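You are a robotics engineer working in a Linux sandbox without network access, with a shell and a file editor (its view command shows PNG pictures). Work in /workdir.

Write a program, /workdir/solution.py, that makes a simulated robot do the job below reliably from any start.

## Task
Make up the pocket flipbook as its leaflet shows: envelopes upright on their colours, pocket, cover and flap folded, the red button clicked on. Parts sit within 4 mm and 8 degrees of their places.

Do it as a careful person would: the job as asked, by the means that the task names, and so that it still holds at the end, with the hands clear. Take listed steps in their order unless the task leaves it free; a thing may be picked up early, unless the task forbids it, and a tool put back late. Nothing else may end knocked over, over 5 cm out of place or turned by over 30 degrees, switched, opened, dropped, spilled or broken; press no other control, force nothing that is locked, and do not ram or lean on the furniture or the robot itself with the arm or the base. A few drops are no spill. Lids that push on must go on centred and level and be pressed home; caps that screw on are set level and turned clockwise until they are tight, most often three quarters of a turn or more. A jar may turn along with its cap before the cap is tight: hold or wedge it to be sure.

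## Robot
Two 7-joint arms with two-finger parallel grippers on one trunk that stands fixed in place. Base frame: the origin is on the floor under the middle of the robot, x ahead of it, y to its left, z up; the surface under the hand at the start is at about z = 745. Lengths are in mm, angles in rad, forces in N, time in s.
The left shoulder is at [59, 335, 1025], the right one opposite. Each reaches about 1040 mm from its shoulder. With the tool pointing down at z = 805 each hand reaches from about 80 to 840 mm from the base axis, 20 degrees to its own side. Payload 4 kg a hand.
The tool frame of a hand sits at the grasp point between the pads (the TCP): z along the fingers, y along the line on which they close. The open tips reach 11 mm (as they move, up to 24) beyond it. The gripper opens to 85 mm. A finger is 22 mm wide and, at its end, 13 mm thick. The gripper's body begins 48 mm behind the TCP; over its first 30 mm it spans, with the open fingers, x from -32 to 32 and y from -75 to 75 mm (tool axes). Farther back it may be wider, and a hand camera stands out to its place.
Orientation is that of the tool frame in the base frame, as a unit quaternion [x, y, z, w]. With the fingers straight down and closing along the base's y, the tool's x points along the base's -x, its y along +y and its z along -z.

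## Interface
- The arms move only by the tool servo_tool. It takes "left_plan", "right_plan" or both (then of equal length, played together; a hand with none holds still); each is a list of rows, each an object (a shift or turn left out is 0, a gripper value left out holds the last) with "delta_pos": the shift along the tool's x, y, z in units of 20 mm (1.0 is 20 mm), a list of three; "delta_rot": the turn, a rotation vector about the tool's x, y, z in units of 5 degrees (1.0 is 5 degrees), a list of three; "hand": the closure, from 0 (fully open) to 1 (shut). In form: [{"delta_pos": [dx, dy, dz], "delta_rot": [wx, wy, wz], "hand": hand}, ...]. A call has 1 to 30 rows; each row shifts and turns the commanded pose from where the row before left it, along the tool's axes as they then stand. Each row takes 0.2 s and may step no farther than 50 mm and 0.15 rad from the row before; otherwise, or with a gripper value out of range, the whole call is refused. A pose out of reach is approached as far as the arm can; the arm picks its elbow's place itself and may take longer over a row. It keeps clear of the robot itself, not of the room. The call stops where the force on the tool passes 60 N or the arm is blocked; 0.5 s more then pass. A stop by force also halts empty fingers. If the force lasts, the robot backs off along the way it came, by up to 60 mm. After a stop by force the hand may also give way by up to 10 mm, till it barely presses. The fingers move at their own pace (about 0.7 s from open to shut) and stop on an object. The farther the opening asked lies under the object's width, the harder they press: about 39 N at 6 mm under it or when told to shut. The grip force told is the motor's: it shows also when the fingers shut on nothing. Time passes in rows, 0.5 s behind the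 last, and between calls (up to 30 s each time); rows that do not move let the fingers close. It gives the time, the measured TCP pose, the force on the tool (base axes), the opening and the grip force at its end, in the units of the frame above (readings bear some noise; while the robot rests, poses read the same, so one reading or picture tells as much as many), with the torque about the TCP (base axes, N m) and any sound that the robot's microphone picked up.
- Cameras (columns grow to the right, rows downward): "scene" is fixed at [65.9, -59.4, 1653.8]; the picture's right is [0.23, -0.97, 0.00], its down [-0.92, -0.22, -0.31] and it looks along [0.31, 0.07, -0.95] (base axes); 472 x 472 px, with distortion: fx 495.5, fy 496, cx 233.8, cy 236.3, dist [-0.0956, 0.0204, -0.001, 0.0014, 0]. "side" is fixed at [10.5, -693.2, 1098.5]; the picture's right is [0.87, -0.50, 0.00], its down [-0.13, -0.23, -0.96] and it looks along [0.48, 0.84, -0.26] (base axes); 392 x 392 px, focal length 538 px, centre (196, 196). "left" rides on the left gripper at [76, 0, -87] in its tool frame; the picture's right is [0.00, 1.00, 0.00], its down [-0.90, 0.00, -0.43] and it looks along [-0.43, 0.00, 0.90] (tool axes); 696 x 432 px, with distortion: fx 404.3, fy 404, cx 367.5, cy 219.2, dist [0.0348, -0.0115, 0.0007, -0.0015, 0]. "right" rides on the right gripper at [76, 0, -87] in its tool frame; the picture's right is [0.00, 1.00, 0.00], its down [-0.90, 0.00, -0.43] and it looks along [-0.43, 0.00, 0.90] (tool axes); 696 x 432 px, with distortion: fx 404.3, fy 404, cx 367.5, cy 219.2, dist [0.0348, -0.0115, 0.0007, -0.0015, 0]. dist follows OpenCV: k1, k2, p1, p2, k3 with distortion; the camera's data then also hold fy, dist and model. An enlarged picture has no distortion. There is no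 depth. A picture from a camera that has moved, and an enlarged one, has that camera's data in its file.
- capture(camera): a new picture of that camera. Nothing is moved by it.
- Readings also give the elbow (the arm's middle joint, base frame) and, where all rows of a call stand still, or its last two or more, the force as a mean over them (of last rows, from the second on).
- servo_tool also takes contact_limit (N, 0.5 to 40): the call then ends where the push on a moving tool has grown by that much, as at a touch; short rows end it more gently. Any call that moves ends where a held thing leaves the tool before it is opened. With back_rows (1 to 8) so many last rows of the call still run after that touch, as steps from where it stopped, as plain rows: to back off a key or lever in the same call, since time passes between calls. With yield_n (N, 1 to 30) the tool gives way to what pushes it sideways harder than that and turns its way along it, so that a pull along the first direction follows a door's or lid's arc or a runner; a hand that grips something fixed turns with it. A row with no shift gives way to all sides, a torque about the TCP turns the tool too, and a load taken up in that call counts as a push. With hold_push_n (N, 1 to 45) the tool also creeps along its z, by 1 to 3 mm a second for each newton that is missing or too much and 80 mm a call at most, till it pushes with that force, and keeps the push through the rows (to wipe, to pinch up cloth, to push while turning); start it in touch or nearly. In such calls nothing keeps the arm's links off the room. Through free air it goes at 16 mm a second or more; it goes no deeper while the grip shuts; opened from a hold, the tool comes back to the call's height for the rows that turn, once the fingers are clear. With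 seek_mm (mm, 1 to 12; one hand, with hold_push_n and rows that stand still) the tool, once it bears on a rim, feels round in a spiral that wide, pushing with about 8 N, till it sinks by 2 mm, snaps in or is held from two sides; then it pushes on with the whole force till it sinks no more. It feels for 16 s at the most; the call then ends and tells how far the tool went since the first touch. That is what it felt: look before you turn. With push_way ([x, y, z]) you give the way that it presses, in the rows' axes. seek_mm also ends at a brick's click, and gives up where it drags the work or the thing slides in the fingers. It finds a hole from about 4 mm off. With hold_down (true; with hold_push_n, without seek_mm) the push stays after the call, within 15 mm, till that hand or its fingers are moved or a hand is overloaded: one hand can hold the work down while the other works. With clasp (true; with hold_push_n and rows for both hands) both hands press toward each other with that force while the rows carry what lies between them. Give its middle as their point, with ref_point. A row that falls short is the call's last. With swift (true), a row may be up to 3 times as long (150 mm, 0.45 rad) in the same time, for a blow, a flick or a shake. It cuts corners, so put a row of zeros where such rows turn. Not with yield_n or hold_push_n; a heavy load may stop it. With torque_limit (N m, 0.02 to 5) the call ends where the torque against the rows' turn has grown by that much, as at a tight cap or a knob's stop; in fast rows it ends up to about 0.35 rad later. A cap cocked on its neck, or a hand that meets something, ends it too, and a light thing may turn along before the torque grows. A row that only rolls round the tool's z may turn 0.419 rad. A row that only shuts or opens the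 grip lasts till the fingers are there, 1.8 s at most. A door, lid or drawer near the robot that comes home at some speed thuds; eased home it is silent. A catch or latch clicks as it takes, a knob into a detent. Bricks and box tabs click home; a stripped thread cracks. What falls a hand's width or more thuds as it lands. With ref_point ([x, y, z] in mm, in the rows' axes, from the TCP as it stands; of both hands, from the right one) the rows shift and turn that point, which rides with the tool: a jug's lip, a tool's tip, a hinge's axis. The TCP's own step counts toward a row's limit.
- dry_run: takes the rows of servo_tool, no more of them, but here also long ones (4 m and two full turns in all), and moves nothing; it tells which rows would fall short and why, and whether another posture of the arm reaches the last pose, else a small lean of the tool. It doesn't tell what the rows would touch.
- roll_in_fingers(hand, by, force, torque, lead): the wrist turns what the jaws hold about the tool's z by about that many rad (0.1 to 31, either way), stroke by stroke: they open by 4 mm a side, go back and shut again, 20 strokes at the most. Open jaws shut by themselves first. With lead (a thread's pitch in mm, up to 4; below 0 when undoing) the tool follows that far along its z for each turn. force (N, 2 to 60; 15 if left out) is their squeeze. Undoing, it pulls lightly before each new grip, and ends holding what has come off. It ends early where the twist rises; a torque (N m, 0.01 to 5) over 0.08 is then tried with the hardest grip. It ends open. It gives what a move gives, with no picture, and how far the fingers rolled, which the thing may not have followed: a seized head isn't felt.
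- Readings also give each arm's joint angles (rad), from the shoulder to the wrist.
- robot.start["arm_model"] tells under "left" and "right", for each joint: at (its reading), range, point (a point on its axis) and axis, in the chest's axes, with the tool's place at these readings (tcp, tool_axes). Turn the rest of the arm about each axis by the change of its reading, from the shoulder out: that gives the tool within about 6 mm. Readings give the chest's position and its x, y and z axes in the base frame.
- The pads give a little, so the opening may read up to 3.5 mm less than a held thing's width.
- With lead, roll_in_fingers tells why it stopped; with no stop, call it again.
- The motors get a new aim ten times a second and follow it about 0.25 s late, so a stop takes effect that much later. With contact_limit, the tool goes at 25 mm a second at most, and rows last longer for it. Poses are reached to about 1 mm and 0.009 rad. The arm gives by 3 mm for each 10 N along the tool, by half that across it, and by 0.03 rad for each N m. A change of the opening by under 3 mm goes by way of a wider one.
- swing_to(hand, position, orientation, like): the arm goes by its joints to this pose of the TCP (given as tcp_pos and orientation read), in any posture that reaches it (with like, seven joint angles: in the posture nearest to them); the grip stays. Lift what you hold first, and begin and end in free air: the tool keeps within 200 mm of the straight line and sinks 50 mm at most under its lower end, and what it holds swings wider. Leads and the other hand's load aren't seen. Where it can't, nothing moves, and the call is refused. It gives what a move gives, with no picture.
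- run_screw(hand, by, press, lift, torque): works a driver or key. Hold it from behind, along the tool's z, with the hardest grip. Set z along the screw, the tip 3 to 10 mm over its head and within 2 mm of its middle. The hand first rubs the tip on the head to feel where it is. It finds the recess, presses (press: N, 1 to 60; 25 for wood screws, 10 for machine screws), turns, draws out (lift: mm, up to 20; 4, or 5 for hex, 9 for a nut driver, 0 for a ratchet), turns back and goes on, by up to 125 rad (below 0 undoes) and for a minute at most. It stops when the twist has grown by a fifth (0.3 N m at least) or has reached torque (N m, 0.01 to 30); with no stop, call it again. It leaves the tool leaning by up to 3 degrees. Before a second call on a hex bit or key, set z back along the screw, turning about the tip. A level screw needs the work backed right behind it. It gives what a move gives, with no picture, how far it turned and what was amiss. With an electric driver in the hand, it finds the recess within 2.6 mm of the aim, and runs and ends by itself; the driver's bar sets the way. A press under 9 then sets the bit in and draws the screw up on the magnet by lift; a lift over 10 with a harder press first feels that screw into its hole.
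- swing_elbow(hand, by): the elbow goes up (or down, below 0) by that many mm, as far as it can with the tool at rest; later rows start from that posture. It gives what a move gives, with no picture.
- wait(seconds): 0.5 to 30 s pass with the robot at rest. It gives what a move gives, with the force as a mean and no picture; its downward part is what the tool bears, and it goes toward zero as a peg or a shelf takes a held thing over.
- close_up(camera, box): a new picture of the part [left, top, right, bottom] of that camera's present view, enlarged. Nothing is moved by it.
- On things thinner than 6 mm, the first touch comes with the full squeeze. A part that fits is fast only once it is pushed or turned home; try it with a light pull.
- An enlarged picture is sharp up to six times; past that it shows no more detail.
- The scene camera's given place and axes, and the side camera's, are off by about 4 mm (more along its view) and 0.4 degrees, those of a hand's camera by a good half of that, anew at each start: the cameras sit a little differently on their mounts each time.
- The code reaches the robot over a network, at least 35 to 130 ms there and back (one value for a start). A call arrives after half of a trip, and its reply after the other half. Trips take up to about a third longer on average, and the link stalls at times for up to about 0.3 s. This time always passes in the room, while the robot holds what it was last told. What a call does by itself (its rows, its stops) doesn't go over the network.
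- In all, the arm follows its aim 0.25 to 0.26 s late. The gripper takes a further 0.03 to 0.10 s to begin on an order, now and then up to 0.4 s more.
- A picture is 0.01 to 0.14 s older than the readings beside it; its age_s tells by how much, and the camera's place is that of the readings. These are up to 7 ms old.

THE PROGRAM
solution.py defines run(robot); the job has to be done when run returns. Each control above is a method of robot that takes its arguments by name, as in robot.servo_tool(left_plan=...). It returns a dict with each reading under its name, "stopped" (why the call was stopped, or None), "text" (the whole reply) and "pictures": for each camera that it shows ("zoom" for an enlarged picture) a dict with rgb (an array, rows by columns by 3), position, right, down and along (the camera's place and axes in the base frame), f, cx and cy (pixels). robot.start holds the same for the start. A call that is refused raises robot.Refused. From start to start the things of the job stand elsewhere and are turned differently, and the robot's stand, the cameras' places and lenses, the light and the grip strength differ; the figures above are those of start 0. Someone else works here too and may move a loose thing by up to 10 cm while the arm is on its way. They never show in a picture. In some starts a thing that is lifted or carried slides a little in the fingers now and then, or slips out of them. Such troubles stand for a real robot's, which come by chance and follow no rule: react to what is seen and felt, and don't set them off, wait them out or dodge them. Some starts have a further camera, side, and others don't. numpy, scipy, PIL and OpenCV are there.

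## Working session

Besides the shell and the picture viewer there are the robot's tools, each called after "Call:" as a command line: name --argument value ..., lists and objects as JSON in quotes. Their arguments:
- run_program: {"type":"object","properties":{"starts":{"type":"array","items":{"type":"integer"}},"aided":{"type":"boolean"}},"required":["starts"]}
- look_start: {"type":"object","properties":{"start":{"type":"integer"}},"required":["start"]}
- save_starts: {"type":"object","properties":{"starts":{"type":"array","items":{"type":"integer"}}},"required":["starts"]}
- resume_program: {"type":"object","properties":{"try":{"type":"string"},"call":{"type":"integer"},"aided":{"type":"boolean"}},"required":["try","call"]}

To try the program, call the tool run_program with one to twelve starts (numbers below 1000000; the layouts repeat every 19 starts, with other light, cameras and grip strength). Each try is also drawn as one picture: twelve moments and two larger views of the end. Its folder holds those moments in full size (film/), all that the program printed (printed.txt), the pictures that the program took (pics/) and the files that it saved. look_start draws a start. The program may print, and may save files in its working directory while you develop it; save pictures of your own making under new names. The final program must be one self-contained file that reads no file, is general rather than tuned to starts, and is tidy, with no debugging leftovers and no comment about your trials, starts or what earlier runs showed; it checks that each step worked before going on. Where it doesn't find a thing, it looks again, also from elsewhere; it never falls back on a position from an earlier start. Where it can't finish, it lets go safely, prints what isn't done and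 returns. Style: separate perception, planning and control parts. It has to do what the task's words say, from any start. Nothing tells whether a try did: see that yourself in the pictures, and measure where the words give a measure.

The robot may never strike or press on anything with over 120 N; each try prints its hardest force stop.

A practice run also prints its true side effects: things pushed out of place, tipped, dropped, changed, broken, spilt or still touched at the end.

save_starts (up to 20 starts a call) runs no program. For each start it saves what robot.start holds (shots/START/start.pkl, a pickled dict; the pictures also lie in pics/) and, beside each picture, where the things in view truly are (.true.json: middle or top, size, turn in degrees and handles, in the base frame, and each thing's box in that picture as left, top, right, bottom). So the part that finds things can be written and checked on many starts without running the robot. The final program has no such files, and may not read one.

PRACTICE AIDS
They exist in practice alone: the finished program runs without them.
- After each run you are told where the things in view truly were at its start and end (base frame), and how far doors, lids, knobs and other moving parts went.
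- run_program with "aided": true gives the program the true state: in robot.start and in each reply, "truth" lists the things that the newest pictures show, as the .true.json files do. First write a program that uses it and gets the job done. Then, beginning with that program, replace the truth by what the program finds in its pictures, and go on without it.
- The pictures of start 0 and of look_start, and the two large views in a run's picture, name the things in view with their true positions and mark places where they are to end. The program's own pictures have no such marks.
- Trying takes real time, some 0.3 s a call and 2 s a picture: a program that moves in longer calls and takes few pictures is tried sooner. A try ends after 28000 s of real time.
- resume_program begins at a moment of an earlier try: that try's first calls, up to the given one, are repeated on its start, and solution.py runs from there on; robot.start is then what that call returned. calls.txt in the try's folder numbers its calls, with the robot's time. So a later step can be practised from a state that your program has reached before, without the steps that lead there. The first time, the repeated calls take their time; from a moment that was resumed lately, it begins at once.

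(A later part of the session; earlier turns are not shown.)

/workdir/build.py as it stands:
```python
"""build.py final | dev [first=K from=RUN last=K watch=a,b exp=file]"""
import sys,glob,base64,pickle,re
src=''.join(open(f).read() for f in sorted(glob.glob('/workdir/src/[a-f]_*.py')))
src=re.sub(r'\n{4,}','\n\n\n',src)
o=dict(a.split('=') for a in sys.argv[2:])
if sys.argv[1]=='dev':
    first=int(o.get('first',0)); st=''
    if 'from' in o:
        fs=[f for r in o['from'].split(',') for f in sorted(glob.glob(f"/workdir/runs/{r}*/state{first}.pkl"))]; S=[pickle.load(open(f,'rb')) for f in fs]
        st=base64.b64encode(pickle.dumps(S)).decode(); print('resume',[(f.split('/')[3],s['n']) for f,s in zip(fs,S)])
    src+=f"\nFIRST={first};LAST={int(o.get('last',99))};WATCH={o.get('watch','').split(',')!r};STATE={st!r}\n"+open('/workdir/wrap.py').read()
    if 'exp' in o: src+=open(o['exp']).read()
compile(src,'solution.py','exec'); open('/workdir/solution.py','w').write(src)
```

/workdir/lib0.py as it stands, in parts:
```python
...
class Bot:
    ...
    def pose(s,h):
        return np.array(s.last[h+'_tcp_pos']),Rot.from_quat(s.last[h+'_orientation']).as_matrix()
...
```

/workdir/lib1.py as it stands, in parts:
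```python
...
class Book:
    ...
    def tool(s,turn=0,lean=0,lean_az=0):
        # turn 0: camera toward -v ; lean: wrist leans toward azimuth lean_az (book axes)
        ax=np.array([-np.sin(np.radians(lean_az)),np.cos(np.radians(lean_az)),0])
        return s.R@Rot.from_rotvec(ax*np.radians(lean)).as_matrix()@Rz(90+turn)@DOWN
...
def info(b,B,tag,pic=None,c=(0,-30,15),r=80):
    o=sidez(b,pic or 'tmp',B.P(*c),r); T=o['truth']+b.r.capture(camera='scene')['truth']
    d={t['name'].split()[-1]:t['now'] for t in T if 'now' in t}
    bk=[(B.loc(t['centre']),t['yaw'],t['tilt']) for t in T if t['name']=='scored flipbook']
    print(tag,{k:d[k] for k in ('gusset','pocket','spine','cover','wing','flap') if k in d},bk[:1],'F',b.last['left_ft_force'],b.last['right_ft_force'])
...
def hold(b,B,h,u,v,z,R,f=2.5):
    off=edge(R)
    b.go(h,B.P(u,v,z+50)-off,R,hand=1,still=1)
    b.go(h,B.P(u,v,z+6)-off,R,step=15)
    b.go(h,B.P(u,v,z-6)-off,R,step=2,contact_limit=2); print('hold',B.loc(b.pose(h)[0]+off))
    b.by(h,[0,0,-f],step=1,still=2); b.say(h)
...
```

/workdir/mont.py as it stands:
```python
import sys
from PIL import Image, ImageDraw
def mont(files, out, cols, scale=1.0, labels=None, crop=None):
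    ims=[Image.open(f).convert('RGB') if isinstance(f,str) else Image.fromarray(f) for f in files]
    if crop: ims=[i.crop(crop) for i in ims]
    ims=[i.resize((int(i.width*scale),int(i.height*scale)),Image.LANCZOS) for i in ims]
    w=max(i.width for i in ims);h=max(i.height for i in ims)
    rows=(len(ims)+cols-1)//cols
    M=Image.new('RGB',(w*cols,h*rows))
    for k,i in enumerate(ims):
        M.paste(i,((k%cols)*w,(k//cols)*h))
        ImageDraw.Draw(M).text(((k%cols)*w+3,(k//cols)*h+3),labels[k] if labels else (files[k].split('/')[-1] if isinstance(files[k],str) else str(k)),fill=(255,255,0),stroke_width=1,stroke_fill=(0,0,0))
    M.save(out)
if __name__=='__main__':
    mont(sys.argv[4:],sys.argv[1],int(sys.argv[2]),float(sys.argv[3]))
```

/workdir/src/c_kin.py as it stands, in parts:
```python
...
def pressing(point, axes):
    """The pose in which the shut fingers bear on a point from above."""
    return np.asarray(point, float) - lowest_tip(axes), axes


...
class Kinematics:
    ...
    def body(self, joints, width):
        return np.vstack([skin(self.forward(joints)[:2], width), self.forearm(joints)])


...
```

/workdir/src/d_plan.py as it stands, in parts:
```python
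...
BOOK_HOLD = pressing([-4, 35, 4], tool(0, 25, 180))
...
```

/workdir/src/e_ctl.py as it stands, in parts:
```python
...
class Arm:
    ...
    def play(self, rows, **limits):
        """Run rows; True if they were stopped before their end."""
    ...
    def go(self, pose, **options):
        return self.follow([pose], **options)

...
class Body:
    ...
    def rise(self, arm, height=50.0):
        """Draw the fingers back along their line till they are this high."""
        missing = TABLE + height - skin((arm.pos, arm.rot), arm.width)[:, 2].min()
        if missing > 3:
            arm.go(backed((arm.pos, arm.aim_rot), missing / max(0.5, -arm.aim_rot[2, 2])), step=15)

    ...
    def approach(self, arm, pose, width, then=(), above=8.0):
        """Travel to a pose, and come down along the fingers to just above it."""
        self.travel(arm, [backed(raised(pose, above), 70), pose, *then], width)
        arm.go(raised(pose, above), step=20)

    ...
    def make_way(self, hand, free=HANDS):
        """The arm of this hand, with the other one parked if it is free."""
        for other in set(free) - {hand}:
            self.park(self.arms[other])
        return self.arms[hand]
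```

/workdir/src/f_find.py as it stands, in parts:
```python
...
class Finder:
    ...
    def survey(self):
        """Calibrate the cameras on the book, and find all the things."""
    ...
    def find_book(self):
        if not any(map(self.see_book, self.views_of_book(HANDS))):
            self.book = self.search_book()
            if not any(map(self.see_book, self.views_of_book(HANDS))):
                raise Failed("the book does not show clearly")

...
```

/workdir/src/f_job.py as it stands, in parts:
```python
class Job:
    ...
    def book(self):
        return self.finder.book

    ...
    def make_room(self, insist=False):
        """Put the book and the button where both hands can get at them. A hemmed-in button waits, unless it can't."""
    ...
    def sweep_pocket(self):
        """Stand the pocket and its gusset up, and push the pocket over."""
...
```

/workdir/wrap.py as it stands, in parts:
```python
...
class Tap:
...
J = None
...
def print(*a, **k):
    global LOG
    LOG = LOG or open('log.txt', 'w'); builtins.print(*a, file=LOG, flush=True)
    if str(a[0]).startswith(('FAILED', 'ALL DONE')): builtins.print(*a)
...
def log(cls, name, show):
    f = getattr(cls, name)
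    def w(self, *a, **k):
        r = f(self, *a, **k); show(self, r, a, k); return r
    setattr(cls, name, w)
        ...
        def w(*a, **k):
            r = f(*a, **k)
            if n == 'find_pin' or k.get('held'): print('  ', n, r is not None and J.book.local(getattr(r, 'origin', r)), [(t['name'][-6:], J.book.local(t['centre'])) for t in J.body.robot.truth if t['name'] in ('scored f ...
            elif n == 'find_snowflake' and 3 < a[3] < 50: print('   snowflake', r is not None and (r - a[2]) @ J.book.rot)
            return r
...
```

Call:
run_program --starts '[1,2,5,6,7,8,9,10]' --aided true

```text
start 1: the program ran to its end; ended at 276 s after 112 calls; force stops 0; side effects: folio is still touched; folio pocket is still touched; picture: runs/104_start1/film.png
truly, at the start (base frame, mm): scored flipbook middle [380.0, -39.0, 755.0], turned -78.0 degrees; hook-backed envelope middle [354.0, 173.0, 759.0], turned -82.0 degrees; hook-backed envelope middle [367.0, -174.0, 759.0], turned -81.0 degrees; hook-backed envelope middle [452.0, -160.0, 759.0], turned -81.0 degrees; hook-backed envelope middle [269.0, 162.0, 759.0], turned -82.0 degrees; closure button middle [488.0, -29.0, 751.0], turned -103.0 degrees; pocket flipbook leaflet middle [643.0, 15.0, 878.0], turned -89.0 degrees; tall fir half middle [531.0, 310.0, 797.0], turned -90.0 degrees; window wall middle [469.0, 330.0, 780.0], turned -90.0 degrees; envelope rest middle [409.0, -167.0, 751.0], turned 9.0 degrees; snowy roof middle [372.0, 298.0, 775.0], turned -90.0 degrees; scored flipbook cover middle [362.0, 52.0, 751.0], turned to 6.9 degrees (shut 90.0, open 0.0); gable wall middle [531.0, 394.0, 806.0], turned -90.0 degrees; scored flipbook closure flap middle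 [395.0, -108.0, 752.0], turned to 22.0 degrees (shut 90.0, open 0.0); envelope rest middle [312.0, 168.0, 751.0], turned 8.0 degrees; scored flipbook spine middle [371.0, 8.0, 746.0], turned to -0.0 degrees (shut 90.0, open 0.0)
truly, at the end (base frame, mm): scored flipbook middle [379.0, -25.0, 754.0], turned -86.0 degrees; hook-backed envelope middle [354.0, 173.0, 759.0], turned -82.0 degrees; hook-backed envelope middle [367.0, -174.0, 759.0], turned -81.0 degrees; hook-backed envelope middle [452.0, -160.0, 759.0], turned -81.0 degrees; hook-backed envelope middle [269.0, 162.0, 759.0], turned -82.0 degrees; closure button middle [488.0, -29.0, 751.0], turned -103.0 degrees; scored flipbook pocket middle [335.0, -40.0, 749.0], turned to 87.2 degrees (shut 90.0, open 0.0); scored flipbook wing middle [382.0, -74.0, 746.0], turned to 1.2 degrees (shut 90.0, open 0.0); scored flipbook gusset middle [319.0, -29.0, 748.0], turned to 97.5 degrees (shut 90.0, open 0.0); scored flipbook closure flap middle [383.0, -95.0, 753.0], turned to 22.0 degrees (shut 90.0, open 0.0); scored flipbook spine middle [375.0, 22.0, 746.0], turned to 0.5 degrees (shut 90.0, open 0.0); scored flipbook cover middle [372.0, 68.0, 751.0], turned to 6.5 degrees (shut 90.0, open 0.0); envelope rest middle [409.0, -167.0, 751.0], turned 9.0 degrees; envelope rest middle [312.0, 168.0, 751.0], turned 8.0 degrees; pocket flipbook leaflet middle [643.0, 15.0, 878.0], turned -89.0 degrees; snowy roof middle [372.0, 298.0, 775.0], turned -90.0 degrees
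truly, parts that move: scored flipbook cover turns from 90 (shut) to 0 (open) degrees: 6.9 at the start, 6.5 to 6.9 on the way, 6.5 at the end; scored flipbook closure flap turns from 90 (shut) to 0 (open) degrees: 22 at the start, 22 to 22 on the way, 22 at the end; scored flipbook spine turns from 90 (shut) to 0 (open) degrees: -0 at the start, -0.2 to 0.5 on the way, 0.5 at the end; scored flipbook gusset turns from 90 (shut) to 0 (open) degrees: -0 at the start, -4.6 to 97.5 on the way, 97.5 at the end; scored flipbook pocket turns from 90 (shut) to 0 (open) degrees: 20 at the start, 10.7 to 93.6 on the way, 87.2 at the end; scored flipbook wing turns from 90 (shut) to 0 (open) degrees: -0 at the start, -0 to 1.2 on the way, 1.2 at the end
ALL DONE

start 2: the program ran to its end; ended at 380 s after 159 calls; force stops 0; side effects: folio is still touched; folio pocket is still touched; picture: runs/104_start2/film.png
truly, at the start (base frame, mm): scored flipbook middle [360.0, -34.0, 755.0], turned -102.0 degrees; hook-backed envelope middle [371.0, 179.0, 759.0], turned -90.0 degrees; hook-backed envelope middle [322.0, -186.0, 759.0], turned -90.0 degrees; hook-backed envelope middle [408.0, -186.0, 759.0], turned -90.0 degrees; hook-backed envelope middle [285.0, 180.0, 759.0], turned -90.0 degrees; closure button middle [268.0, -116.0, 751.0], turned 43.0 degrees; tall fir half middle [531.0, 310.0, 797.0], turned -90.0 degrees; pocket flipbook leaflet middle [570.0, -16.0, 878.0], turned -95.0 degrees; window wall middle [469.0, 330.0, 780.0], turned -90.0 degrees; envelope rest middle [365.0, -186.0, 751.0], turned 0.0 degrees; gable wall middle [531.0, 394.0, 806.0], turned -90.0 degrees; snowy roof middle [372.0, 298.0, 775.0], turned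 -90.0 degrees; scored flipbook closure flap middle [345.0, -102.0, 752.0], turned to 22.0 degrees (shut 90.0, open 0.0); scored flipbook wing middle [350.0, -81.0, 746.0], turned to -0.0 degrees (shut 90.0, open 0.0); short fir half middle [469.0, 414.0, 785.0], turned -90.0 degrees; envelope rest middle [328.0, 179.0, 751.0], turned 0.0 degrees
truly, at the end (base frame, mm): scored flipbook middle [363.0, -39.0, 754.0], turned -96.0 degrees; hook-backed envelope middle [371.0, 179.0, 759.0], turned -90.0 degrees; hook-backed envelope middle [322.0, -186.0, 759.0], turned -90.0 degrees; hook-backed envelope middle [408.0, -186.0, 759.0], turned -90.0 degrees; hook-backed envelope middle [285.0, 180.0, 759.0], turned -90.0 degrees; closure button middle [458.0, 119.0, 751.0], turned 23.0 degrees; scored flipbook pocket middle [317.0, -45.0, 749.0], turned to 95.2 degrees (shut 90.0, open 0.0); scored flipbook gusset middle [303.0, -33.0, 748.0], turned to 89.5 degrees (shut 90.0, open 0.0); scored flipbook wing middle [358.0, -87.0, 746.0], turned to 1.2 degrees (shut 90.0, open 0.0); scored flipbook closure flap middle [356.0, -108.0, 753.0], turned to 22.0 degrees (shut 90.0, open 0.0); scored flipbook spine middle [367.0, 9.0, 746.0], turned to 0.5 degrees (shut 90.0, open 0.0); scored flipbook cover middle [372.0, 54.0, 751.0], turned to 6.7 degrees (shut 90.0, open 0.0); envelope rest middle [365.0, -186.0, 751.0], turned 0.0 degrees; pocket flipbook leaflet middle [570.0, -16.0, 878.0], turned -95.0 degrees; envelope rest middle [328.0, 179.0, 751.0], turned 0.0 degrees; snowy roof middle [372.0, 298.0, 775.0], turned -90.0 degrees
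truly, parts that move: scored flipbook closure flap turns from 90 (shut) to 0 (open) degrees: 22 at the start, 22 to 22 on the way, 22 at the end; scored flipbook wing turns from 90 (shut) to 0 (open) degrees: -0 at the start, -0 to 1.2 on the way, 1.2 at the end; scored flipbook spine turns from 90 (shut) to 0 (open) degrees: -0 at the start, -0 to 0.5 on the way, 0.5 at the end; scored flipbook cover turns from 90 (shut) to 0 (open) degrees: 6.9 at the start, 6.7 to 6.9 on the way, 6.7 at the end; scored flipbook gusset turns from 90 (shut) to 0 (open) degrees: -0 at the start, -4.2 to 91.2 on the way, 89.5 at the end; scored flipbook pocket turns from 90 (shut) to 0 (open) degrees: 20 at the start, 12.2 to 96.2 on the way, 95.2 at the end
ALL DONE

start 5: the program ran to its end; ended at 226 s after 105 calls; force stops 0; side effects: folio is still touched; folio pocket is still touched; picture: runs/104_start5/film.png
truly, at the start (base frame, mm): scored flipbook middle [381.0, -38.0, 755.0], turned -96.0 degrees; hook-backed envelope middle [412.0, 212.0, 759.0], turned -87.0 degrees; hook-backed envelope middle [297.0, -158.0, 759.0], turned -106.0 degrees; hook-backed envelope middle [379.0, -182.0, 759.0], turned -106.0 degrees; hook-backed envelope middle [326.0, 207.0, 759.0], turned -87.0 degrees; closure button middle [276.0, 118.0, 751.0], turned 149.0 degrees; pocket flipbook leaflet middle [608.0, 22.0, 878.0], turned -77.0 degrees; envelope rest middle [369.0, 210.0, 751.0], turned 3.0 degrees; scored flipbook cover middle [391.0, 55.0, 751.0], turned to 6.9 degrees (shut 90.0, open 0.0); snowy roof middle [372.0, 298.0, 775.0], turned -90.0 degrees; tall fir half middle [531.0, 310.0, 797.0], turned -90.0 degrees; window wall middle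 [469.0, 330.0, 780.0], turned -90.0 degrees; scored flipbook spine middle [386.0, 9.0, 746.0], turned to -0.0 degrees (shut 90.0, open 0.0); envelope rest middle [338.0, -170.0, 751.0], turned -16.0 degrees; scored flipbook closure flap middle [374.0, -108.0, 752.0], turned to 22.0 degrees (shut 90.0, open 0.0); gable wall middle [531.0, 394.0, 806.0], turned -90.0 degrees
truly, at the end (base frame, mm): scored flipbook middle [384.0, -31.0, 754.0], turned -96.0 degrees; hook-backed envelope middle [412.0, 212.0, 759.0], turned -87.0 degrees; hook-backed envelope middle [297.0, -158.0, 759.0], turned -106.0 degrees; hook-backed envelope middle [379.0, -182.0, 759.0], turned -106.0 degrees; hook-backed envelope middle [326.0, 207.0, 759.0], turned -87.0 degrees; closure button middle [276.0, 118.0, 751.0], turned 149.0 degrees; scored flipbook pocket middle [338.0, -37.0, 749.0], turned to 95.5 degrees (shut 90.0, open 0.0); scored flipbook gusset middle [324.0, -24.0, 748.0], turned to 89.3 degrees (shut 90.0, open 0.0); scored flipbook wing middle [379.0, -79.0, 746.0], turned to 1.1 degrees (shut 90.0, open 0.0); scored flipbook spine middle [389.0, 17.0, 746.0], turned to 0.5 degrees (shut 90.0, open 0.0); scored flipbook closure flap middle [376.0, -100.0, 753.0], turned to 22.0 degrees (shut 90.0, open 0.0); scored flipbook cover middle [394.0, 62.0, 751.0], turned to 6.4 degrees (shut 90.0, open 0.0); envelope rest middle [338.0, -170.0, 751.0], turned -16.0 degrees; pocket flipbook leaflet middle [608.0, 22.0, 878.0], turned -77.0 degrees; envelope rest middle [369.0, 210.0, 751.0], turned 3.0 degrees; snowy roof middle [372.0, 298.0, 775.0], turned -90.0 degrees
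truly, parts that move: scored flipbook cover turns from 90 (shut) to 0 (open) degrees: 6.9 at the start, 6.4 to 6.9 on the way, 6.4 at the end; scored flipbook spine turns from 90 (shut) to 0 (open) degrees: -0 at the start, -0.1 to 0.5 on the way, 0.5 at the end; scored flipbook closure flap turns from 90 (shut) to 0 (open) degrees: 22 at the start, 22 to 22 on the way, 22 at the end; scored flipbook gusset turns from 90 (shut) to 0 (open) degrees: -0 at the start, -4.5 to 92 on the way, 89.3 at the end; scored flipbook pocket turns from 90 (shut) to 0 (open) degrees: 20 at the start, 11.6 to 95.7 on the way, 95.5 at the end; scored flipbook wing turns from 90 (shut) to 0 (open) degrees: -0 at the start, -0 to 1.1 on the way, 1.1 at the end
ALL DONE

start 6: the program ran to its end; ended at 252 s after 121 calls; force stops 0; side effects: folio is still touched; folio pocket is still touched; picture: runs/104_start6/film.png
truly, at the start (base frame, mm): scored flipbook middle [456.0, 78.0, 755.0], turned -67.0 degrees; hook-backed envelope middle [435.0, 290.0, 759.0], turned -93.0 degrees; hook-backed envelope middle [393.0, -70.0, 759.0], turned -85.0 degrees; hook-backed envelope middle [478.0, -63.0, 759.0], turned -85.0 degrees; hook-backed envelope middle [349.0, 294.0, 759.0], turned -93.0 degrees; closure button middle [369.0, -136.0, 751.0], turned 19.0 degrees; envelope rest middle [435.0, -66.0, 751.0], turned 5.0 degrees; scored flipbook pocket middle [388.0, 37.0, 751.0], turned to 20.0 degrees (shut 90.0, open 0.0); snowy roof middle [422.0, 398.0, 775.0], turned -90.0 degrees; scored flipbook gusset middle [399.0, 54.0, 746.0], turned to -0.0 degrees (shut 90.0, open 0.0); scored flipbook closure flap middle [483.0, 13.0, 752.0], turned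 to 22.0 degrees (shut 90.0, open 0.0); window wall middle [519.0, 430.0, 780.0], turned -90.0 degrees; scored flipbook wing middle [475.0, 33.0, 746.0], turned to -0.0 degrees (shut 90.0, open 0.0); envelope rest middle [392.0, 292.0, 751.0], turned -3.0 degrees; tall fir half middle [581.0, 410.0, 797.0], turned -90.0 degrees; battery tea light middle [320.0, 405.0, 763.0], turned -90.0 degrees
truly, at the end (base frame, mm): scored flipbook middle [456.0, 84.0, 754.0], turned -67.0 degrees; hook-backed envelope middle [435.0, 290.0, 759.0], turned -93.0 degrees; hook-backed envelope middle [393.0, -70.0, 759.0], turned -85.0 degrees; hook-backed envelope middle [478.0, -63.0, 759.0], turned -85.0 degrees; hook-backed envelope middle [349.0, 294.0, 759.0], turned -93.0 degrees; closure button middle [500.0, 198.0, 751.0], turned 19.0 degrees; scored flipbook pocket middle [419.0, 56.0, 749.0], turned to 90.0 degrees (shut 90.0, open 0.0); scored flipbook gusset middle [401.0, 60.0, 748.0], turned to 94.8 degrees (shut 90.0, open 0.0); scored flipbook wing middle [475.0, 39.0, 746.0], turned to 1.0 degrees (shut 90.0, open 0.0); scored flipbook spine middle [437.0, 127.0, 746.0], turned to 0.5 degrees (shut 90.0, open 0.0); scored flipbook closure flap middle [483.0, 19.0, 753.0], turned to 22.0 degrees (shut 90.0, open 0.0); scored flipbook cover middle [419.0, 169.0, 751.0], turned to 6.5 degrees (shut 90.0, open 0.0); envelope rest middle [435.0, -66.0, 751.0], turned 5.0 degrees; envelope rest middle [392.0, 292.0, 751.0], turned -3.0 degrees; pocket flipbook leaflet middle [714.0, 133.0, 878.0], turned -92.0 degrees; snowy roof middle [422.0, 398.0, 775.0], turned -90.0 degrees
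truly, parts that move: scored flipbook pocket turns from 90 (shut) to 0 (open) degrees: 20 at the start, 11.7 to 93.8 on the way, 90 at the end; scored flipbook gusset turns from 90 (shut) to 0 (open) degrees: -0 at the start, -4.5 to 94.8 on the way, 94.8 at the end; scored flipbook closure flap turns from 90 (shut) to 0 (open) degrees: 22 at the start, 22 to 22 on the way, 22 at the end; scored flipbook wing turns from 90 (shut) to 0 (open) degrees: -0 at the start, -0 to 1 on the way, 1 at the end; scored flipbook spine turns from 90 (shut) to 0 (open) degrees: -0 at the start, -0.1 to 0.5 on the way, 0.5 at the end; scored flipbook cover turns from 90 (shut) to 0 (open) degrees: 6.9 at the start, 6.5 to 6.9 on the way, 6.5 at the end
ALL DONE

start 7: the program ran to its end; ended at 201 s after 108 calls; force stops 0; side effects: folio is still touched; folio pocket is still touched; picture: runs/104_start7/film.png
truly, at the start (base frame, mm): scored flipbook middle [372.0, 70.0, 755.0], turned -110.0 degrees; hook-backed envelope middle [348.0, 257.0, 759.0], turned -77.0 degrees; hook-backed envelope middle [298.0, -104.0, 759.0], turned -111.0 degrees; hook-backed envelope middle [378.0, -136.0, 759.0], turned -111.0 degrees; hook-backed envelope middle [265.0, 237.0, 759.0], turned -77.0 degrees; closure button middle [504.0, -165.0, 751.0], turned -15.0 degrees; window wall middle [469.0, 380.0, 780.0], turned -90.0 degrees; tall fir half middle [531.0, 360.0, 797.0], turned -90.0 degrees; snowy roof middle [372.0, 348.0, 775.0], turned -90.0 degrees; gable wall middle [531.0, 444.0, 806.0], turned -90.0 degrees; short fir half middle [469.0, 464.0, 785.0], turned -90.0 degrees; envelope rest middle [338.0, -120.0, 751.0], turned -21.0 degrees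; scored flipbook closure flap middle [348.0, 4.0, 752.0], turned to 22.0 degrees (shut 90.0, open 0.0); envelope rest middle [307.0, 247.0, 751.0], turned 13.0 degrees; scored flipbook wing middle [355.0, 25.0, 746.0], turned to -0.0 degrees (shut 90.0, open 0.0); pocket flipbook leaflet middle [661.0, 51.0, 878.0], turned -89.0 degrees
truly, at the end (base frame, mm): scored flipbook middle [373.0, 69.0, 754.0], turned -110.0 degrees; hook-backed envelope middle [348.0, 257.0, 759.0], turned -77.0 degrees; hook-backed envelope middle [298.0, -104.0, 759.0], turned -111.0 degrees; hook-backed envelope middle [378.0, -136.0, 759.0], turned -111.0 degrees; hook-backed envelope middle [265.0, 237.0, 759.0], turned -77.0 degrees; closure button middle [482.0, 120.0, 751.0], turned -14.0 degrees; scored flipbook pocket middle [326.0, 75.0, 749.0], turned to 104.0 degrees (shut 90.0, open 0.0); scored flipbook wing middle [356.0, 24.0, 746.0], turned to 1.1 degrees (shut 90.0, open 0.0); scored flipbook gusset middle [316.0, 90.0, 748.0], turned to 80.7 degrees (shut 90.0, open 0.0); scored flipbook closure flap middle [349.0, 4.0, 753.0], turned to 22.0 degrees (shut 90.0, open 0.0); scored flipbook spine middle [389.0, 114.0, 746.0], turned to 0.5 degrees (shut 90.0, open 0.0); scored flipbook cover middle [405.0, 157.0, 751.0], turned to 6.7 degrees (shut 90.0, open 0.0); envelope rest middle [338.0, -120.0, 751.0], turned -21.0 degrees; envelope rest middle [307.0, 247.0, 751.0], turned 13.0 degrees; pocket flipbook leaflet middle [661.0, 51.0, 878.0], turned -89.0 degrees; snowy roof middle [372.0, 348.0, 775.0], turned -90.0 degrees
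truly, parts that move: scored flipbook closure flap turns from 90 (shut) to 0 (open) degrees: 22 at the start, 22 to 22 on the way, 22 at the end; scored flipbook wing turns from 90 (shut) to 0 (open) degrees: -0 at the start, -0 to 1.1 on the way, 1.1 at the end; scored flipbook spine turns from 90 (shut) to 0 (open) degrees: -0 at the start, -0.1 to 0.5 on the way, 0.5 at the end; scored flipbook cover turns from 90 (shut) to 0 (open) degrees: 6.9 at the start, 6.7 to 6.9 on the way, 6.7 at the end; scored flipbook gusset turns from 90 (shut) to 0 (open) degrees: -0 at the start, -4.5 to 83.3 on the way, 80.7 at the end; scored flipbook pocket turns from 90 (shut) to 0 (open) degrees: 20 at the start, 11.6 to 104 on the way, 104 at the end
ALL DONE

start 8: the program ran to its end; ended at 310 s after 137 calls; force stops 0; side effects: folio is still touched; folio pocket is still touched; picture: runs/104_start8/film.png
truly, at the start (base frame, mm): scored flipbook middle [342.0, -61.0, 755.0], turned -105.0 degrees; hook-backed envelope middle [364.0, 118.0, 759.0], turned -103.0 degrees; hook-backed envelope middle [304.0, -246.0, 759.0], turned -89.0 degrees; hook-backed envelope middle [390.0, -245.0, 759.0], turned -89.0 degrees; hook-backed envelope middle [280.0, 137.0, 759.0], turned -103.0 degrees; closure button middle [303.0, -178.0, 751.0], turned -86.0 degrees; tall fir half middle [531.0, 260.0, 797.0], turned -90.0 degrees; window wall middle [469.0, 280.0, 780.0], turned -90.0 degrees; envelope rest middle [347.0, -246.0, 751.0], turned 1.0 degrees; snowy roof middle [372.0, 248.0, 775.0], turned -90.0 degrees; scored flipbook cover middle [366.0, 29.0, 751.0], turned to 6.9 degrees (shut 90.0, open 0.0); envelope rest middle [322.0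, 128.0, 751.0], turned -13.0 degrees; pocket flipbook leaflet middle [636.0, -38.0, 878.0], turned -86.0 degrees; gable wall middle [531.0, 344.0, 806.0], turned -90.0 degrees; scored flipbook spine middle [354.0, -15.0, 746.0], turned to -0.0 degrees (shut 90.0, open 0.0); short fir half middle [469.0, 364.0, 785.0], turned -90.0 degrees
truly, at the end (base frame, mm): scored flipbook middle [377.0, -55.0, 754.0], turned -98.0 degrees; hook-backed envelope middle [364.0, 118.0, 759.0], turned -103.0 degrees; hook-backed envelope middle [304.0, -246.0, 759.0], turned -89.0 degrees; hook-backed envelope middle [390.0, -245.0, 759.0], turned -89.0 degrees; hook-backed envelope middle [280.0, 137.0, 759.0], turned -103.0 degrees; closure button middle [473.0, 24.0, 751.0], turned -86.0 degrees; scored flipbook pocket middle [332.0, -60.0, 749.0], turned to 90.5 degrees (shut 90.0, open 0.0); scored flipbook gusset middle [318.0, -47.0, 748.0], turned to 94.2 degrees (shut 90.0, open 0.0); scored flipbook wing middle [371.0, -103.0, 746.0], turned to 1.1 degrees (shut 90.0, open 0.0); scored flipbook closure flap middle [368.0, -124.0, 753.0], turned to 22.0 degrees (shut 90.0, open 0.0); scored flipbook spine middle [384.0, -8.0, 746.0], turned to 0.5 degrees (shut 90.0, open 0.0); scored flipbook cover middle [390.0, 38.0, 751.0], turned to 6.4 degrees (shut 90.0, open 0.0); envelope rest middle [347.0, -246.0, 751.0], turned 1.0 degrees; envelope rest middle [322.0, 128.0, 751.0], turned -13.0 degrees; pocket flipbook leaflet middle [636.0, -38.0, 878.0], turned -86.0 degrees; snowy roof middle [372.0, 248.0, 775.0], turned -90.0 degrees
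truly, parts that move: scored flipbook cover turns from 90 (shut) to 0 (open) degrees: 6.9 at the start, 6.4 to 6.9 on the way, 6.4 at the end; scored flipbook spine turns from 90 (shut) to 0 (open) degrees: -0 at the start, -0 to 0.5 on the way, 0.5 at the end; scored flipbook gusset turns from 90 (shut) to 0 (open) degrees: -0 at the start, -4.4 to 94.2 on the way, 94.2 at the end; scored flipbook pocket turns from 90 (shut) to 0 (open) degrees: 20 at the start, 11.2 to 94.6 on the way, 90.5 at the end; scored flipbook wing turns from 90 (shut) to 0 (open) degrees: -0 at the start, -0 to 1.1 on the way, 1.1 at the end; scored flipbook closure flap turns from 90 (shut) to 0 (open) degrees: 22 at the start, 22 to 22 on the way, 22 at the end
ALL DONE

start 9: the program ran to its end; ended at 241 s after 103 calls; force stops 0; side effects: folio is still touched; folio pocket is still touched; picture: runs/104_start9/film.png
truly, at the start (base frame, mm): scored flipbook middle [387.0, 105.0, 755.0], turned -99.0 degrees; hook-backed envelope middle [418.0, 290.0, 759.0], turned -99.0 degrees; hook-backed envelope middle [325.0, -104.0, 759.0], turned -74.0 degrees; hook-backed envelope middle [408.0, -80.0, 759.0], turned -74.0 degrees; hook-backed envelope middle [333.0, 304.0, 759.0], turned -99.0 degrees; closure button middle [489.0, 64.0, 751.0], turned -100.0 degrees; snowy roof middle [422.0, 398.0, 775.0], turned -90.0 degrees; scored flipbook closure flap middle [376.0, 35.0, 752.0], turned to 22.0 degrees (shut 90.0, open 0.0); window wall middle [519.0, 430.0, 780.0], turned -90.0 degrees; envelope rest middle [366.0, -92.0, 751.0], turned 16.0 degrees; scored flipbook wing middle [379.0, 57.0, 746.0], turned to -0.0 degrees (shut 90.0, open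 0.0); short fir half middle [519.0, 514.0, 785.0], turned -90.0 degrees; gable wall middle [581.0, 494.0, 806.0], turned -90.0 degrees; tall fir half middle [581.0, 410.0, 797.0], turned -90.0 degrees; scored flipbook pocket middle [307.0, 105.0, 751.0], turned to 20.0 degrees (shut 90.0, open 0.0); battery tea light middle [320.0, 405.0, 763.0], turned -90.0 degrees
truly, at the end (base frame, mm): scored flipbook middle [386.0, 98.0, 754.0], turned -98.0 degrees; hook-backed envelope middle [418.0, 290.0, 759.0], turned -99.0 degrees; hook-backed envelope middle [325.0, -104.0, 759.0], turned -74.0 degrees; hook-backed envelope middle [408.0, -80.0, 759.0], turned -74.0 degrees; hook-backed envelope middle [333.0, 304.0, 759.0], turned -99.0 degrees; closure button middle [489.0, 64.0, 751.0], turned -100.0 degrees; scored flipbook pocket middle [340.0, 93.0, 749.0], turned to 103.1 degrees (shut 90.0, open 0.0); scored flipbook wing middle [380.0, 50.0, 746.0], turned to 1.1 degrees (shut 90.0, open 0.0); scored flipbook gusset middle [327.0, 107.0, 748.0], turned to 81.6 degrees (shut 90.0, open 0.0); scored flipbook closure flap middle [377.0, 29.0, 753.0], turned to 22.0 degrees (shut 90.0, open 0.0); scored flipbook spine middle [393.0, 146.0, 746.0], turned to 0.5 degrees (shut 90.0, open 0.0); scored flipbook cover middle [399.0, 191.0, 751.0], turned to 6.5 degrees (shut 90.0, open 0.0); envelope rest middle [366.0, -92.0, 751.0], turned 16.0 degrees; envelope rest middle [376.0, 297.0, 751.0], turned -9.0 degrees; pocket flipbook leaflet middle [666.0, 77.0, 878.0], turned -85.0 degrees; snowy roof middle [422.0, 398.0, 775.0], turned -90.0 degrees
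truly, parts that move: scored flipbook closure flap turns from 90 (shut) to 0 (open) degrees: 22 at the start, 22 to 22 on the way, 22 at the end; scored flipbook wing turns from 90 (shut) to 0 (open) degrees: -0 at the start, -0 to 1.1 on the way, 1.1 at the end; scored flipbook pocket turns from 90 (shut) to 0 (open) degrees: 20 at the start, 11.6 to 103.1 on the way, 103.1 at the end; scored flipbook gusset turns from 90 (shut) to 0 (open) degrees: -0 at the start, -4.5 to 83.4 on the way, 81.6 at the end; scored flipbook cover turns from 90 (shut) to 0 (open) degrees: 6.9 at the start, 6.5 to 6.9 on the way, 6.5 at the end; scored flipbook spine turns from 90 (shut) to 0 (open) degrees: -0 at the start, -0.2 to 0.5 on the way, 0.5 at the end
ALL DONE

start 10: the program ran to its end; ended at 241 s after 109 calls; force stops 0; side effects: folio is still touched; folio pocket is still touched; picture: runs/104_start10/film.png
truly, at the start (base frame, mm): scored flipbook middle [428.0, 43.0, 755.0], turned -67.0 degrees; hook-backed envelope middle [527.0, 235.0, 759.0], turned -103.0 degrees; hook-backed envelope middle [409.0, -122.0, 759.0], turned -86.0 degrees; hook-backed envelope middle [495.0, -117.0, 759.0], turned -86.0 degrees; hook-backed envelope middle [443.0, 255.0, 759.0], turned -103.0 degrees; closure button middle [338.0, -78.0, 751.0], turned -162.0 degrees; envelope rest middle [452.0, -120.0, 751.0], turned 4.0 degrees; snowy roof middle [472.0, 348.0, 775.0], turned -90.0 degrees; window wall middle [569.0, 380.0, 780.0], turned -90.0 degrees; scored flipbook closure flap middle [455.0, -22.0, 752.0], turned to 22.0 degrees (shut 90.0, open 0.0); tall fir half middle [631.0, 360.0, 797.0], turned -90.0 degrees; short fir half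 middle [569.0, 464.0, 785.0], turned -90.0 degrees; envelope rest middle [485.0, 245.0, 751.0], turned -13.0 degrees; gable wall middle [631.0, 444.0, 806.0], turned -90.0 degrees; battery tea light middle [370.0, 355.0, 763.0], turned -90.0 degrees; scored flipbook wing middle [447.0, -1.0, 746.0], turned to -0.0 degrees (shut 90.0, open 0.0)
truly, at the end (base frame, mm): scored flipbook middle [429.0, 43.0, 754.0], turned -67.0 degrees; hook-backed envelope middle [527.0, 235.0, 759.0], turned -103.0 degrees; hook-backed envelope middle [409.0, -122.0, 759.0], turned -86.0 degrees; hook-backed envelope middle [495.0, -117.0, 759.0], turned -86.0 degrees; hook-backed envelope middle [443.0, 255.0, 759.0], turned -103.0 degrees; closure button middle [475.0, 155.0, 751.0], turned -163.0 degrees; scored flipbook pocket middle [392.0, 15.0, 749.0], turned to 88.6 degrees (shut 90.0, open 0.0); scored flipbook gusset middle [374.0, 20.0, 748.0], turned to 96.1 degrees (shut 90.0, open 0.0); scored flipbook wing middle [448.0, -2.0, 746.0], turned to 1.1 degrees (shut 90.0, open 0.0); scored flipbook spine middle [411.0, 87.0, 746.0], turned to 0.5 degrees (shut 90.0, open 0.0); scored flipbook closure flap middle [456.0, -22.0, 753.0], turned to 22.0 degrees (shut 90.0, open 0.0); scored flipbook cover middle [393.0, 129.0, 751.0], turned to 6.7 degrees (shut 90.0, open 0.0); envelope rest middle [452.0, -120.0, 751.0], turned 4.0 degrees; envelope rest middle [485.0, 245.0, 751.0], turned -13.0 degrees; pocket flipbook leaflet middle [707.0, 24.0, 878.0], turned -95.0 degrees; snowy roof middle [472.0, 348.0, 775.0], turned -90.0 degrees
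truly, parts that move: scored flipbook closure flap turns from 90 (shut) to 0 (open) degrees: 22 at the start, 22 to 22 on the way, 22 at the end; scored flipbook wing turns from 90 (shut) to 0 (open) degrees: -0 at the start, -0 to 1.1 on the way, 1.1 at the end; scored flipbook pocket turns from 90 (shut) to 0 (open) degrees: 20 at the start, 11.9 to 95.2 on the way, 88.6 at the end; scored flipbook gusset turns from 90 (shut) to 0 (open) degrees: -0 at the start, -4.3 to 96.1 on the way, 96.1 at the end; scored flipbook spine turns from 90 (shut) to 0 (open) degrees: -0 at the start, -0.3 to 0.5 on the way, 0.5 at the end; scored flipbook cover turns from 90 (shut) to 0 (open) degrees: 6.9 at the start, 6.7 to 6.9 on the way, 6.7 at the end
ALL DONE
```

```bash
cd /workdir && for d in runs/104_*; do echo $d; grep -A1 "lift_pocket\|pressed\|flat" $d/log.txt | grep -v "^--" | grep -v "travel\|book True" | cut -c1-110 | paste -sd' ' | sed 's/lift_pocket<sweep_pocket r//g; s/w0\.[0-9]\/[0-9]*//g; s/s[0-9-]* c[0-9]* w[0-9-]* f22 \[[^]]*\] [-0-9.]* [0-9]//g; s/  */ /g' | cut -c1-520; done
```

```text
runs/104_start1
 # pressed g-5 p12 (r-187.7 v68.8 n35.3 t-7) (r147.8 v-11.6 n-3.5 t-7) # flat h=-1.5 g-1 p18 (r-188.9 v64.4 n34.5 t-6) (r148.1 v-10.1 n-2.7 t-6) 73 touch True [ 32.2 -110. 2.6] F [-1. 0. 0.] # touch g-0 p18 (r-188.5 v64.4 n36.7 t-7) (r148.0 v-10.1 n-4.7 t-7) (r-196 76 press [ 32.5 -100.4 18.2] F [ 0. -0. 1.] # press g9 p36 (r-188.5 v64.4 n36.7 t-7) (r148.0 v-10.1 n-4.7 t-7) (r-196.
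runs/104_start10
 # pressed g-4 p12 (r86.6 v168.0 n3.1 t-7) (r-222.7 v1.0 n40.5 t-7) (r # flat h=-1.5 g-1 p18 (r90.2 v163.7 n3.4 t-6) (r-222.2 v2.2 n38.9 t- 73 touch True [ 31.9 -108.9 3.7] F [-0. -1. 0.] # touch g-0 p18 (r90.2 v163.7 n2.0 t-7) (r-221.6 v2.2 n41.9 t-7) (r139.8 76 press [ 32.5 -99.4 19. ] F [-1. -1. 0.] # press g9 p37 (r87.4 v166.2 n2.3 t-7) (r138.2 v96.6 n-4.2 t-7) (r-192.9 v
runs/104_start2
 # pressed g-4 p12 (r-192.1 v61.3 n36.5 t-7) (r164.5 v-13.6 n-6.0 t-7) # flat h=5.5 g-1 p18 (r-192.1 v62.3 n36.2 t-7) (r164.6 v-12.6 n-5.7 t 120 touch True [ 32.9 -110. 3.3] F [-0. -1. 0.] # touch g0 p20 (r-190.8 v62.2 n37.6 t-7) (r165.5 v-12.7 n-7.4 t-7) (r- 123 press [ 33.1 -99.2 18.7] F [-1. -2. 1.] # press g10 p39 (r-190.9 v61.2 n37.6 t-7) (r165.4 v-13.7 n-7.4 t-7) (r
runs/104_start5
 # pressed g-4 p12 (r191.5 v5.6 n-8.6 t-7) (r-201.2 v14.0 n36.9 t-7) (r- # flat h=1.0 g-1 p18 (r191.4 v4.6 n-7.5 t-6) (r-201.5 v13.0 n35.8 t-6) 67 touch True [ 32.7 -109.3 2.8] F [-1. -1. 0.] # touch g-0 p18 (r192.2 v3.5 n-9.7 t-7) (r-200.2 v11.9 n37.7 t-7) (r-185.0 70 press [ 32.9 -99. 18.7] F [ 1. -0. 0.] # press g9 p38 (r192.2 v3.5 n-9.7 t-7) (r-200.2 v11.9 n37.7 t-7) (r-185.0 
runs/104_start6
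 # pressed g-4 p12 (r145.0 v62.6 n-2.9 t-6) (r-167.9 v-116.7 n32.7 t-6) # flat h=4.0 g-1 p18 (r145.9 v63.0 n-2.8 t-6) (r-167.1 v-116.3 n32.3 t 82 touch True [ 31.7 -108.8 3.2] F [1. 0. 0.] # touch g-0 p18 (r146.3 v62.1 n-4.4 t-7) (r-166.3 v-117.2 n33.9 t-7) (r-19 85 press [ 31.8 -99.2 18.2] F [-1. -1. 1.] # press g8 p38 (r146.3 v62.1 n-4.4 t-7) (r-166.3 v-117.2 n33.9 t-7) (r-192
runs/104_start7
 # pressed g-4 p12 (r-240.5 v77.4 n42.3 t-7) (r116.0 v-85.2 n-0.2 t-7) # flat h=1.0 g-1 p18 (r-240.0 v76.1 n41.8 t-7) (r116.6 v-86.5 n-0.1 t-7) 75 touch True [ 33.3 -109.1 1.9] F [-0. -0. 0.] # touch g-0 p19 (r-239.7 v76.1 n43.4 t-7) (r116.6 v-86.5 n-1.0 t-7) (r-237 78 press [ 33.3 -98.9 16.7] F [-0. 0. -0.] # press g9 p38 (r-239.7 v76.1 n43.4 t-7) (r116.6 v-86.5 n-1.0 t-7) (r-237.
runs/104_start8
 # pressed g-4 p12 (r-237.4 v37.3 n41.0 t-7) (r117.3 v-32.8 n-0.0 t-7) ( # flat h=4.0 g-1 p18 (r-236.5 v37.2 n40.5 t-6) (r118.3 v-32.9 n0.1 t-6) (r 99 touch True [ 33. -109.3 3. ] F [ 0. 0. -0.] # touch g0 p20 (r-235.5 v40.4 n42.0 t-7) (r117.7 v-35.8 n-0.7 t-7) (r-248 102 press [ 32.2 -98.8 17.9] F [-1. -0. 0.] # press g9 p38 (r-236.2 v37.2 n42.1 t-7) (r118.3 v-32.9 n-0.8 t-7) (r-247.
runs/104_start9
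 # pressed g-4 p12 (r141.8 v7.2 n-2.8 t-7) (r-223.6 v48.8 n39.5 t-7) (r- # flat h=1.0 g-1 p18 (r142.7 v6.1 n-2.1 t-6) (r-222.9 v47.7 n38.2 t-6) 67 touch True [ 33. -109.4 2.9] F [-0. 0. 1.] # touch g0 p19 (r142.6 v6.1 n-4.0 t-7) (r-222.4 v47.7 n40.8 t-7) (r-257.5 70 press [ 32.7 -99. 18. ] F [-0. -0. 0.] # press g9 p38 (r142.6 v6.1 n-4.0 t-7) (r-222.4 v47.7 n40.8 t-7) (r-257.5
```

```bash
cd /workdir && ls runs/104_start1/i*pressed* runs/104_start2/i*pressed* runs/104_start5/i*pressed*; python mont.py /tmp/m.png 3 1 runs/104_start1/i*pressed* runs/104_start2/i*pressed* runs/104_start5/i*pressed*; grep -h "pressed" runs/104_start[125]/log.txt | cut -c1-70; sed -n 1,36p src/d_hand.py
```

```text
runs/104_start1/i057_pressed_side.png
runs/104_start1/i058_pressed_scene.png
runs/104_start2/i099_pressed_side.png
runs/104_start2/i100_pressed_scene.png
runs/104_start5/i050_pressed_side.png
runs/104_start5/i051_pressed_scene.png
   # pressed g-5 p12 s0 c6 w0 f22 [-0.  -1.8  8. ] -0.5 7 (r-187.7 v68
   # pressed g-4 p12 s0 c7 w0 f22 [-0.5 -0.4  1. ] -0.7 1 (r-192.1 v61
   # pressed g-4 p12 s0 c6 w1 f22 [ 1.2 -1.7  8. ] 0.1 7 (r191.5 v5.6 


def box_points(x, y, z, gap):
    grids = [np.linspace(a, b, int(abs(b - a) / gap) + 2) for a, b in (x, y, z)]
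    points = np.stack(np.meshgrid(*grids, indexing="ij"), -1)
    shell = np.ones(points.shape[:3], bool)
    shell[1:-1, 1:-1, 1:-1] = False
    return points[shell]


def tube_points(radius, z, gap):
    angles = np.linspace(0, 2 * np.pi, int(2 * np.pi * radius / gap))
    return np.array([[radius * np.cos(a), radius * np.sin(a), k]
                     for a in angles for k in np.linspace(*z, int(abs(z[1] - z[0]) / gap) + 2)])


@lru_cache(None)
def hand_points(width):
    """Points on the skin of the gripper, its camera and the wrist, in the tool's axes."""
    tip, half = tip_reach(width), width / 2
    finger = np.vstack([
        box_points((-11, 11), (half, half + PAD), (tip - 38, tip), 4),
        box_points((-11, 11), (half + PAD, half + 13), (tip - 38, tip - 6.5), 4),
        box_points((-14.5, 14.5), (half, min(half + 33, 75)), (tip - 61, tip - 33), 7),
        box_points((-19, 19), (0, half / 2 + 17), (-70, tip - 58), 8),
        box_points((-14, 14), (58, 75), (-70, -33), 7),
        box_points((-14, 14), (40, 70), (-95, -70), 8)])
    return np.vstack([
        finger, finger * [1, -1, 1], box_points((-19, 19), (-42, 42), (-100, -50), 10),
        tube_points(38, (-165, -98), 12), tube_points(42, (-260, -165), 14), tube_points(50, (-360, -260), 16),
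        box_points((-55, -30), (-18, 18), (-122, -80), 10), box_points((65, 100), (-16, 16), (-118, -82), 9),
        box_points((35, 70), (-6, 6), (-125, -103), 10), box_points((35, 80), (-50, 50), (-163, -135), 12)])


def skin(pose, width):
    return pose[0] + hand_points(round(width)) @ pose[1].T
```

View /tmp/m.png

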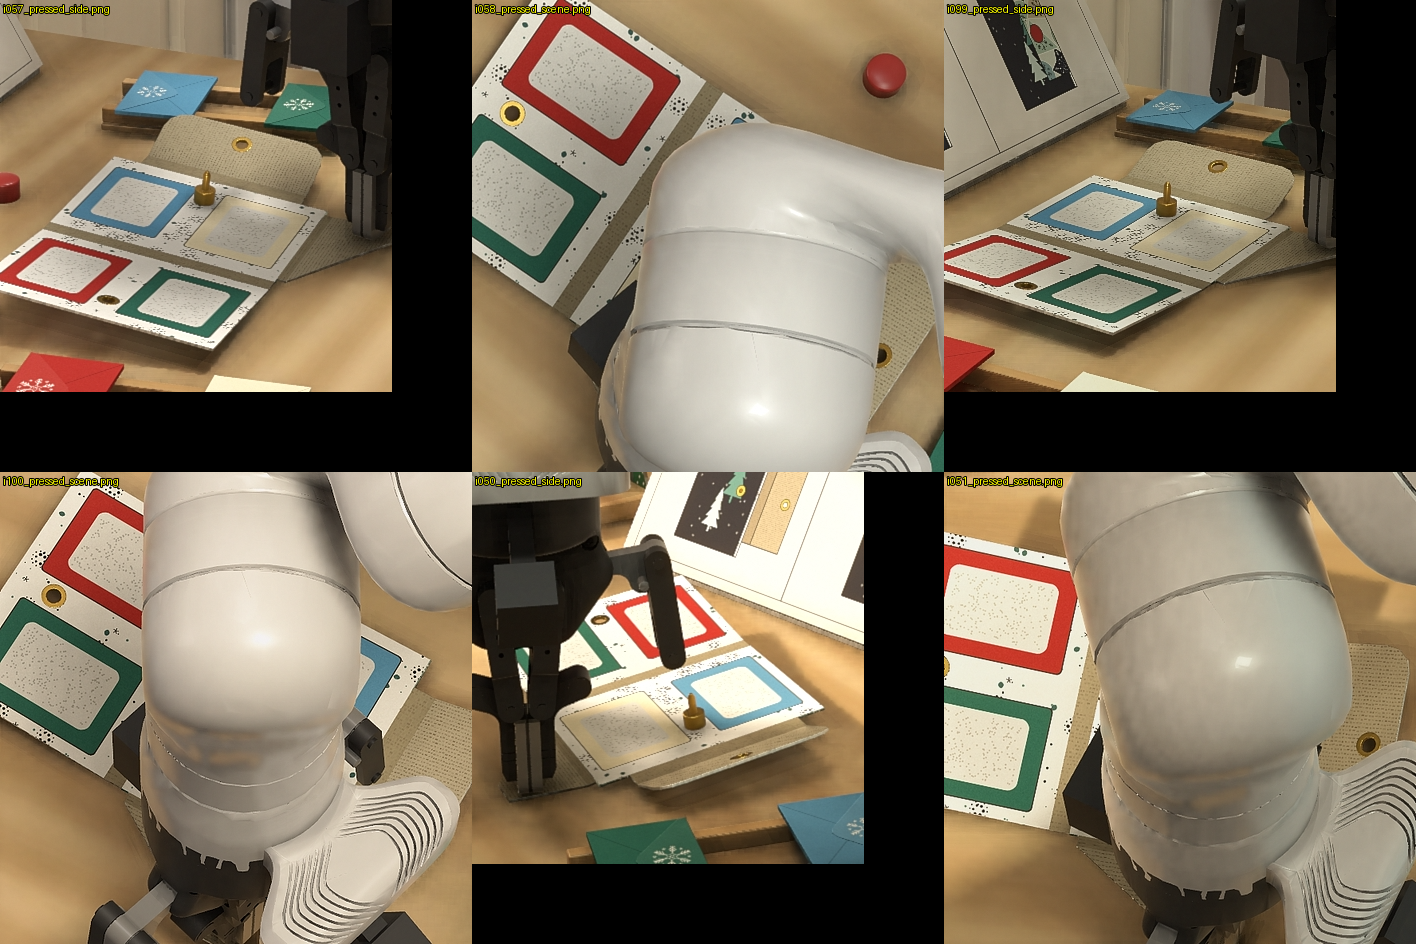

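```bash
cd /workdir && cat > exp_p.py <<'EOF'
def experiment(J):
    J.finder.survey(); J.make_room(insist=True)
    h = [-1.0, 1.0, 2.5, 3.5, -1.0, 1.8][int(abs(J.body.robot.start['left_joint angles'][0]) * 1000) % 6]
    r = J.right
    J.finder.find_book()
    J.body.approach(J.body.make_way("left"), J.book.pose(BOOK_HOLD), 0, above=12)
    J.left.hold(22, 20)
    J.body.approach(r, J.book.pose(pressing([28, -104, 16], tool(75, 12, 0))), 0)
    r.go(J.book.pose(pressing([28, -104, h], tool(75, 12, 0))), step=2); r.play([{}] * 8); info('pressed'); J.body.rise(r); info(f'flat h={h}')
    J.sweep_pocket(); info('done'); print('ALL DONE')
EOF
python build.py dev watch=lift_pocket,sweep_pocket exp=exp_p.py; cat > pk.sh <<'EOF'
for d in runs/$1_*; do echo $d; grep -A1 "lift_pocket\|pressed\|flat\|# done" $d/log.txt | grep -v "^--" | grep -v "travel\|book True" | sed 's/ s[0-9-]* c[0-9]* w.*//; s/lift_pocket<sweep_pocket r//g; s/w0\.[0-9]\/[0-9]*//g' | paste -sd' ' | sed 's/  */ /g' | cut -c1-620; done
EOF
```

```text
(no output)
```

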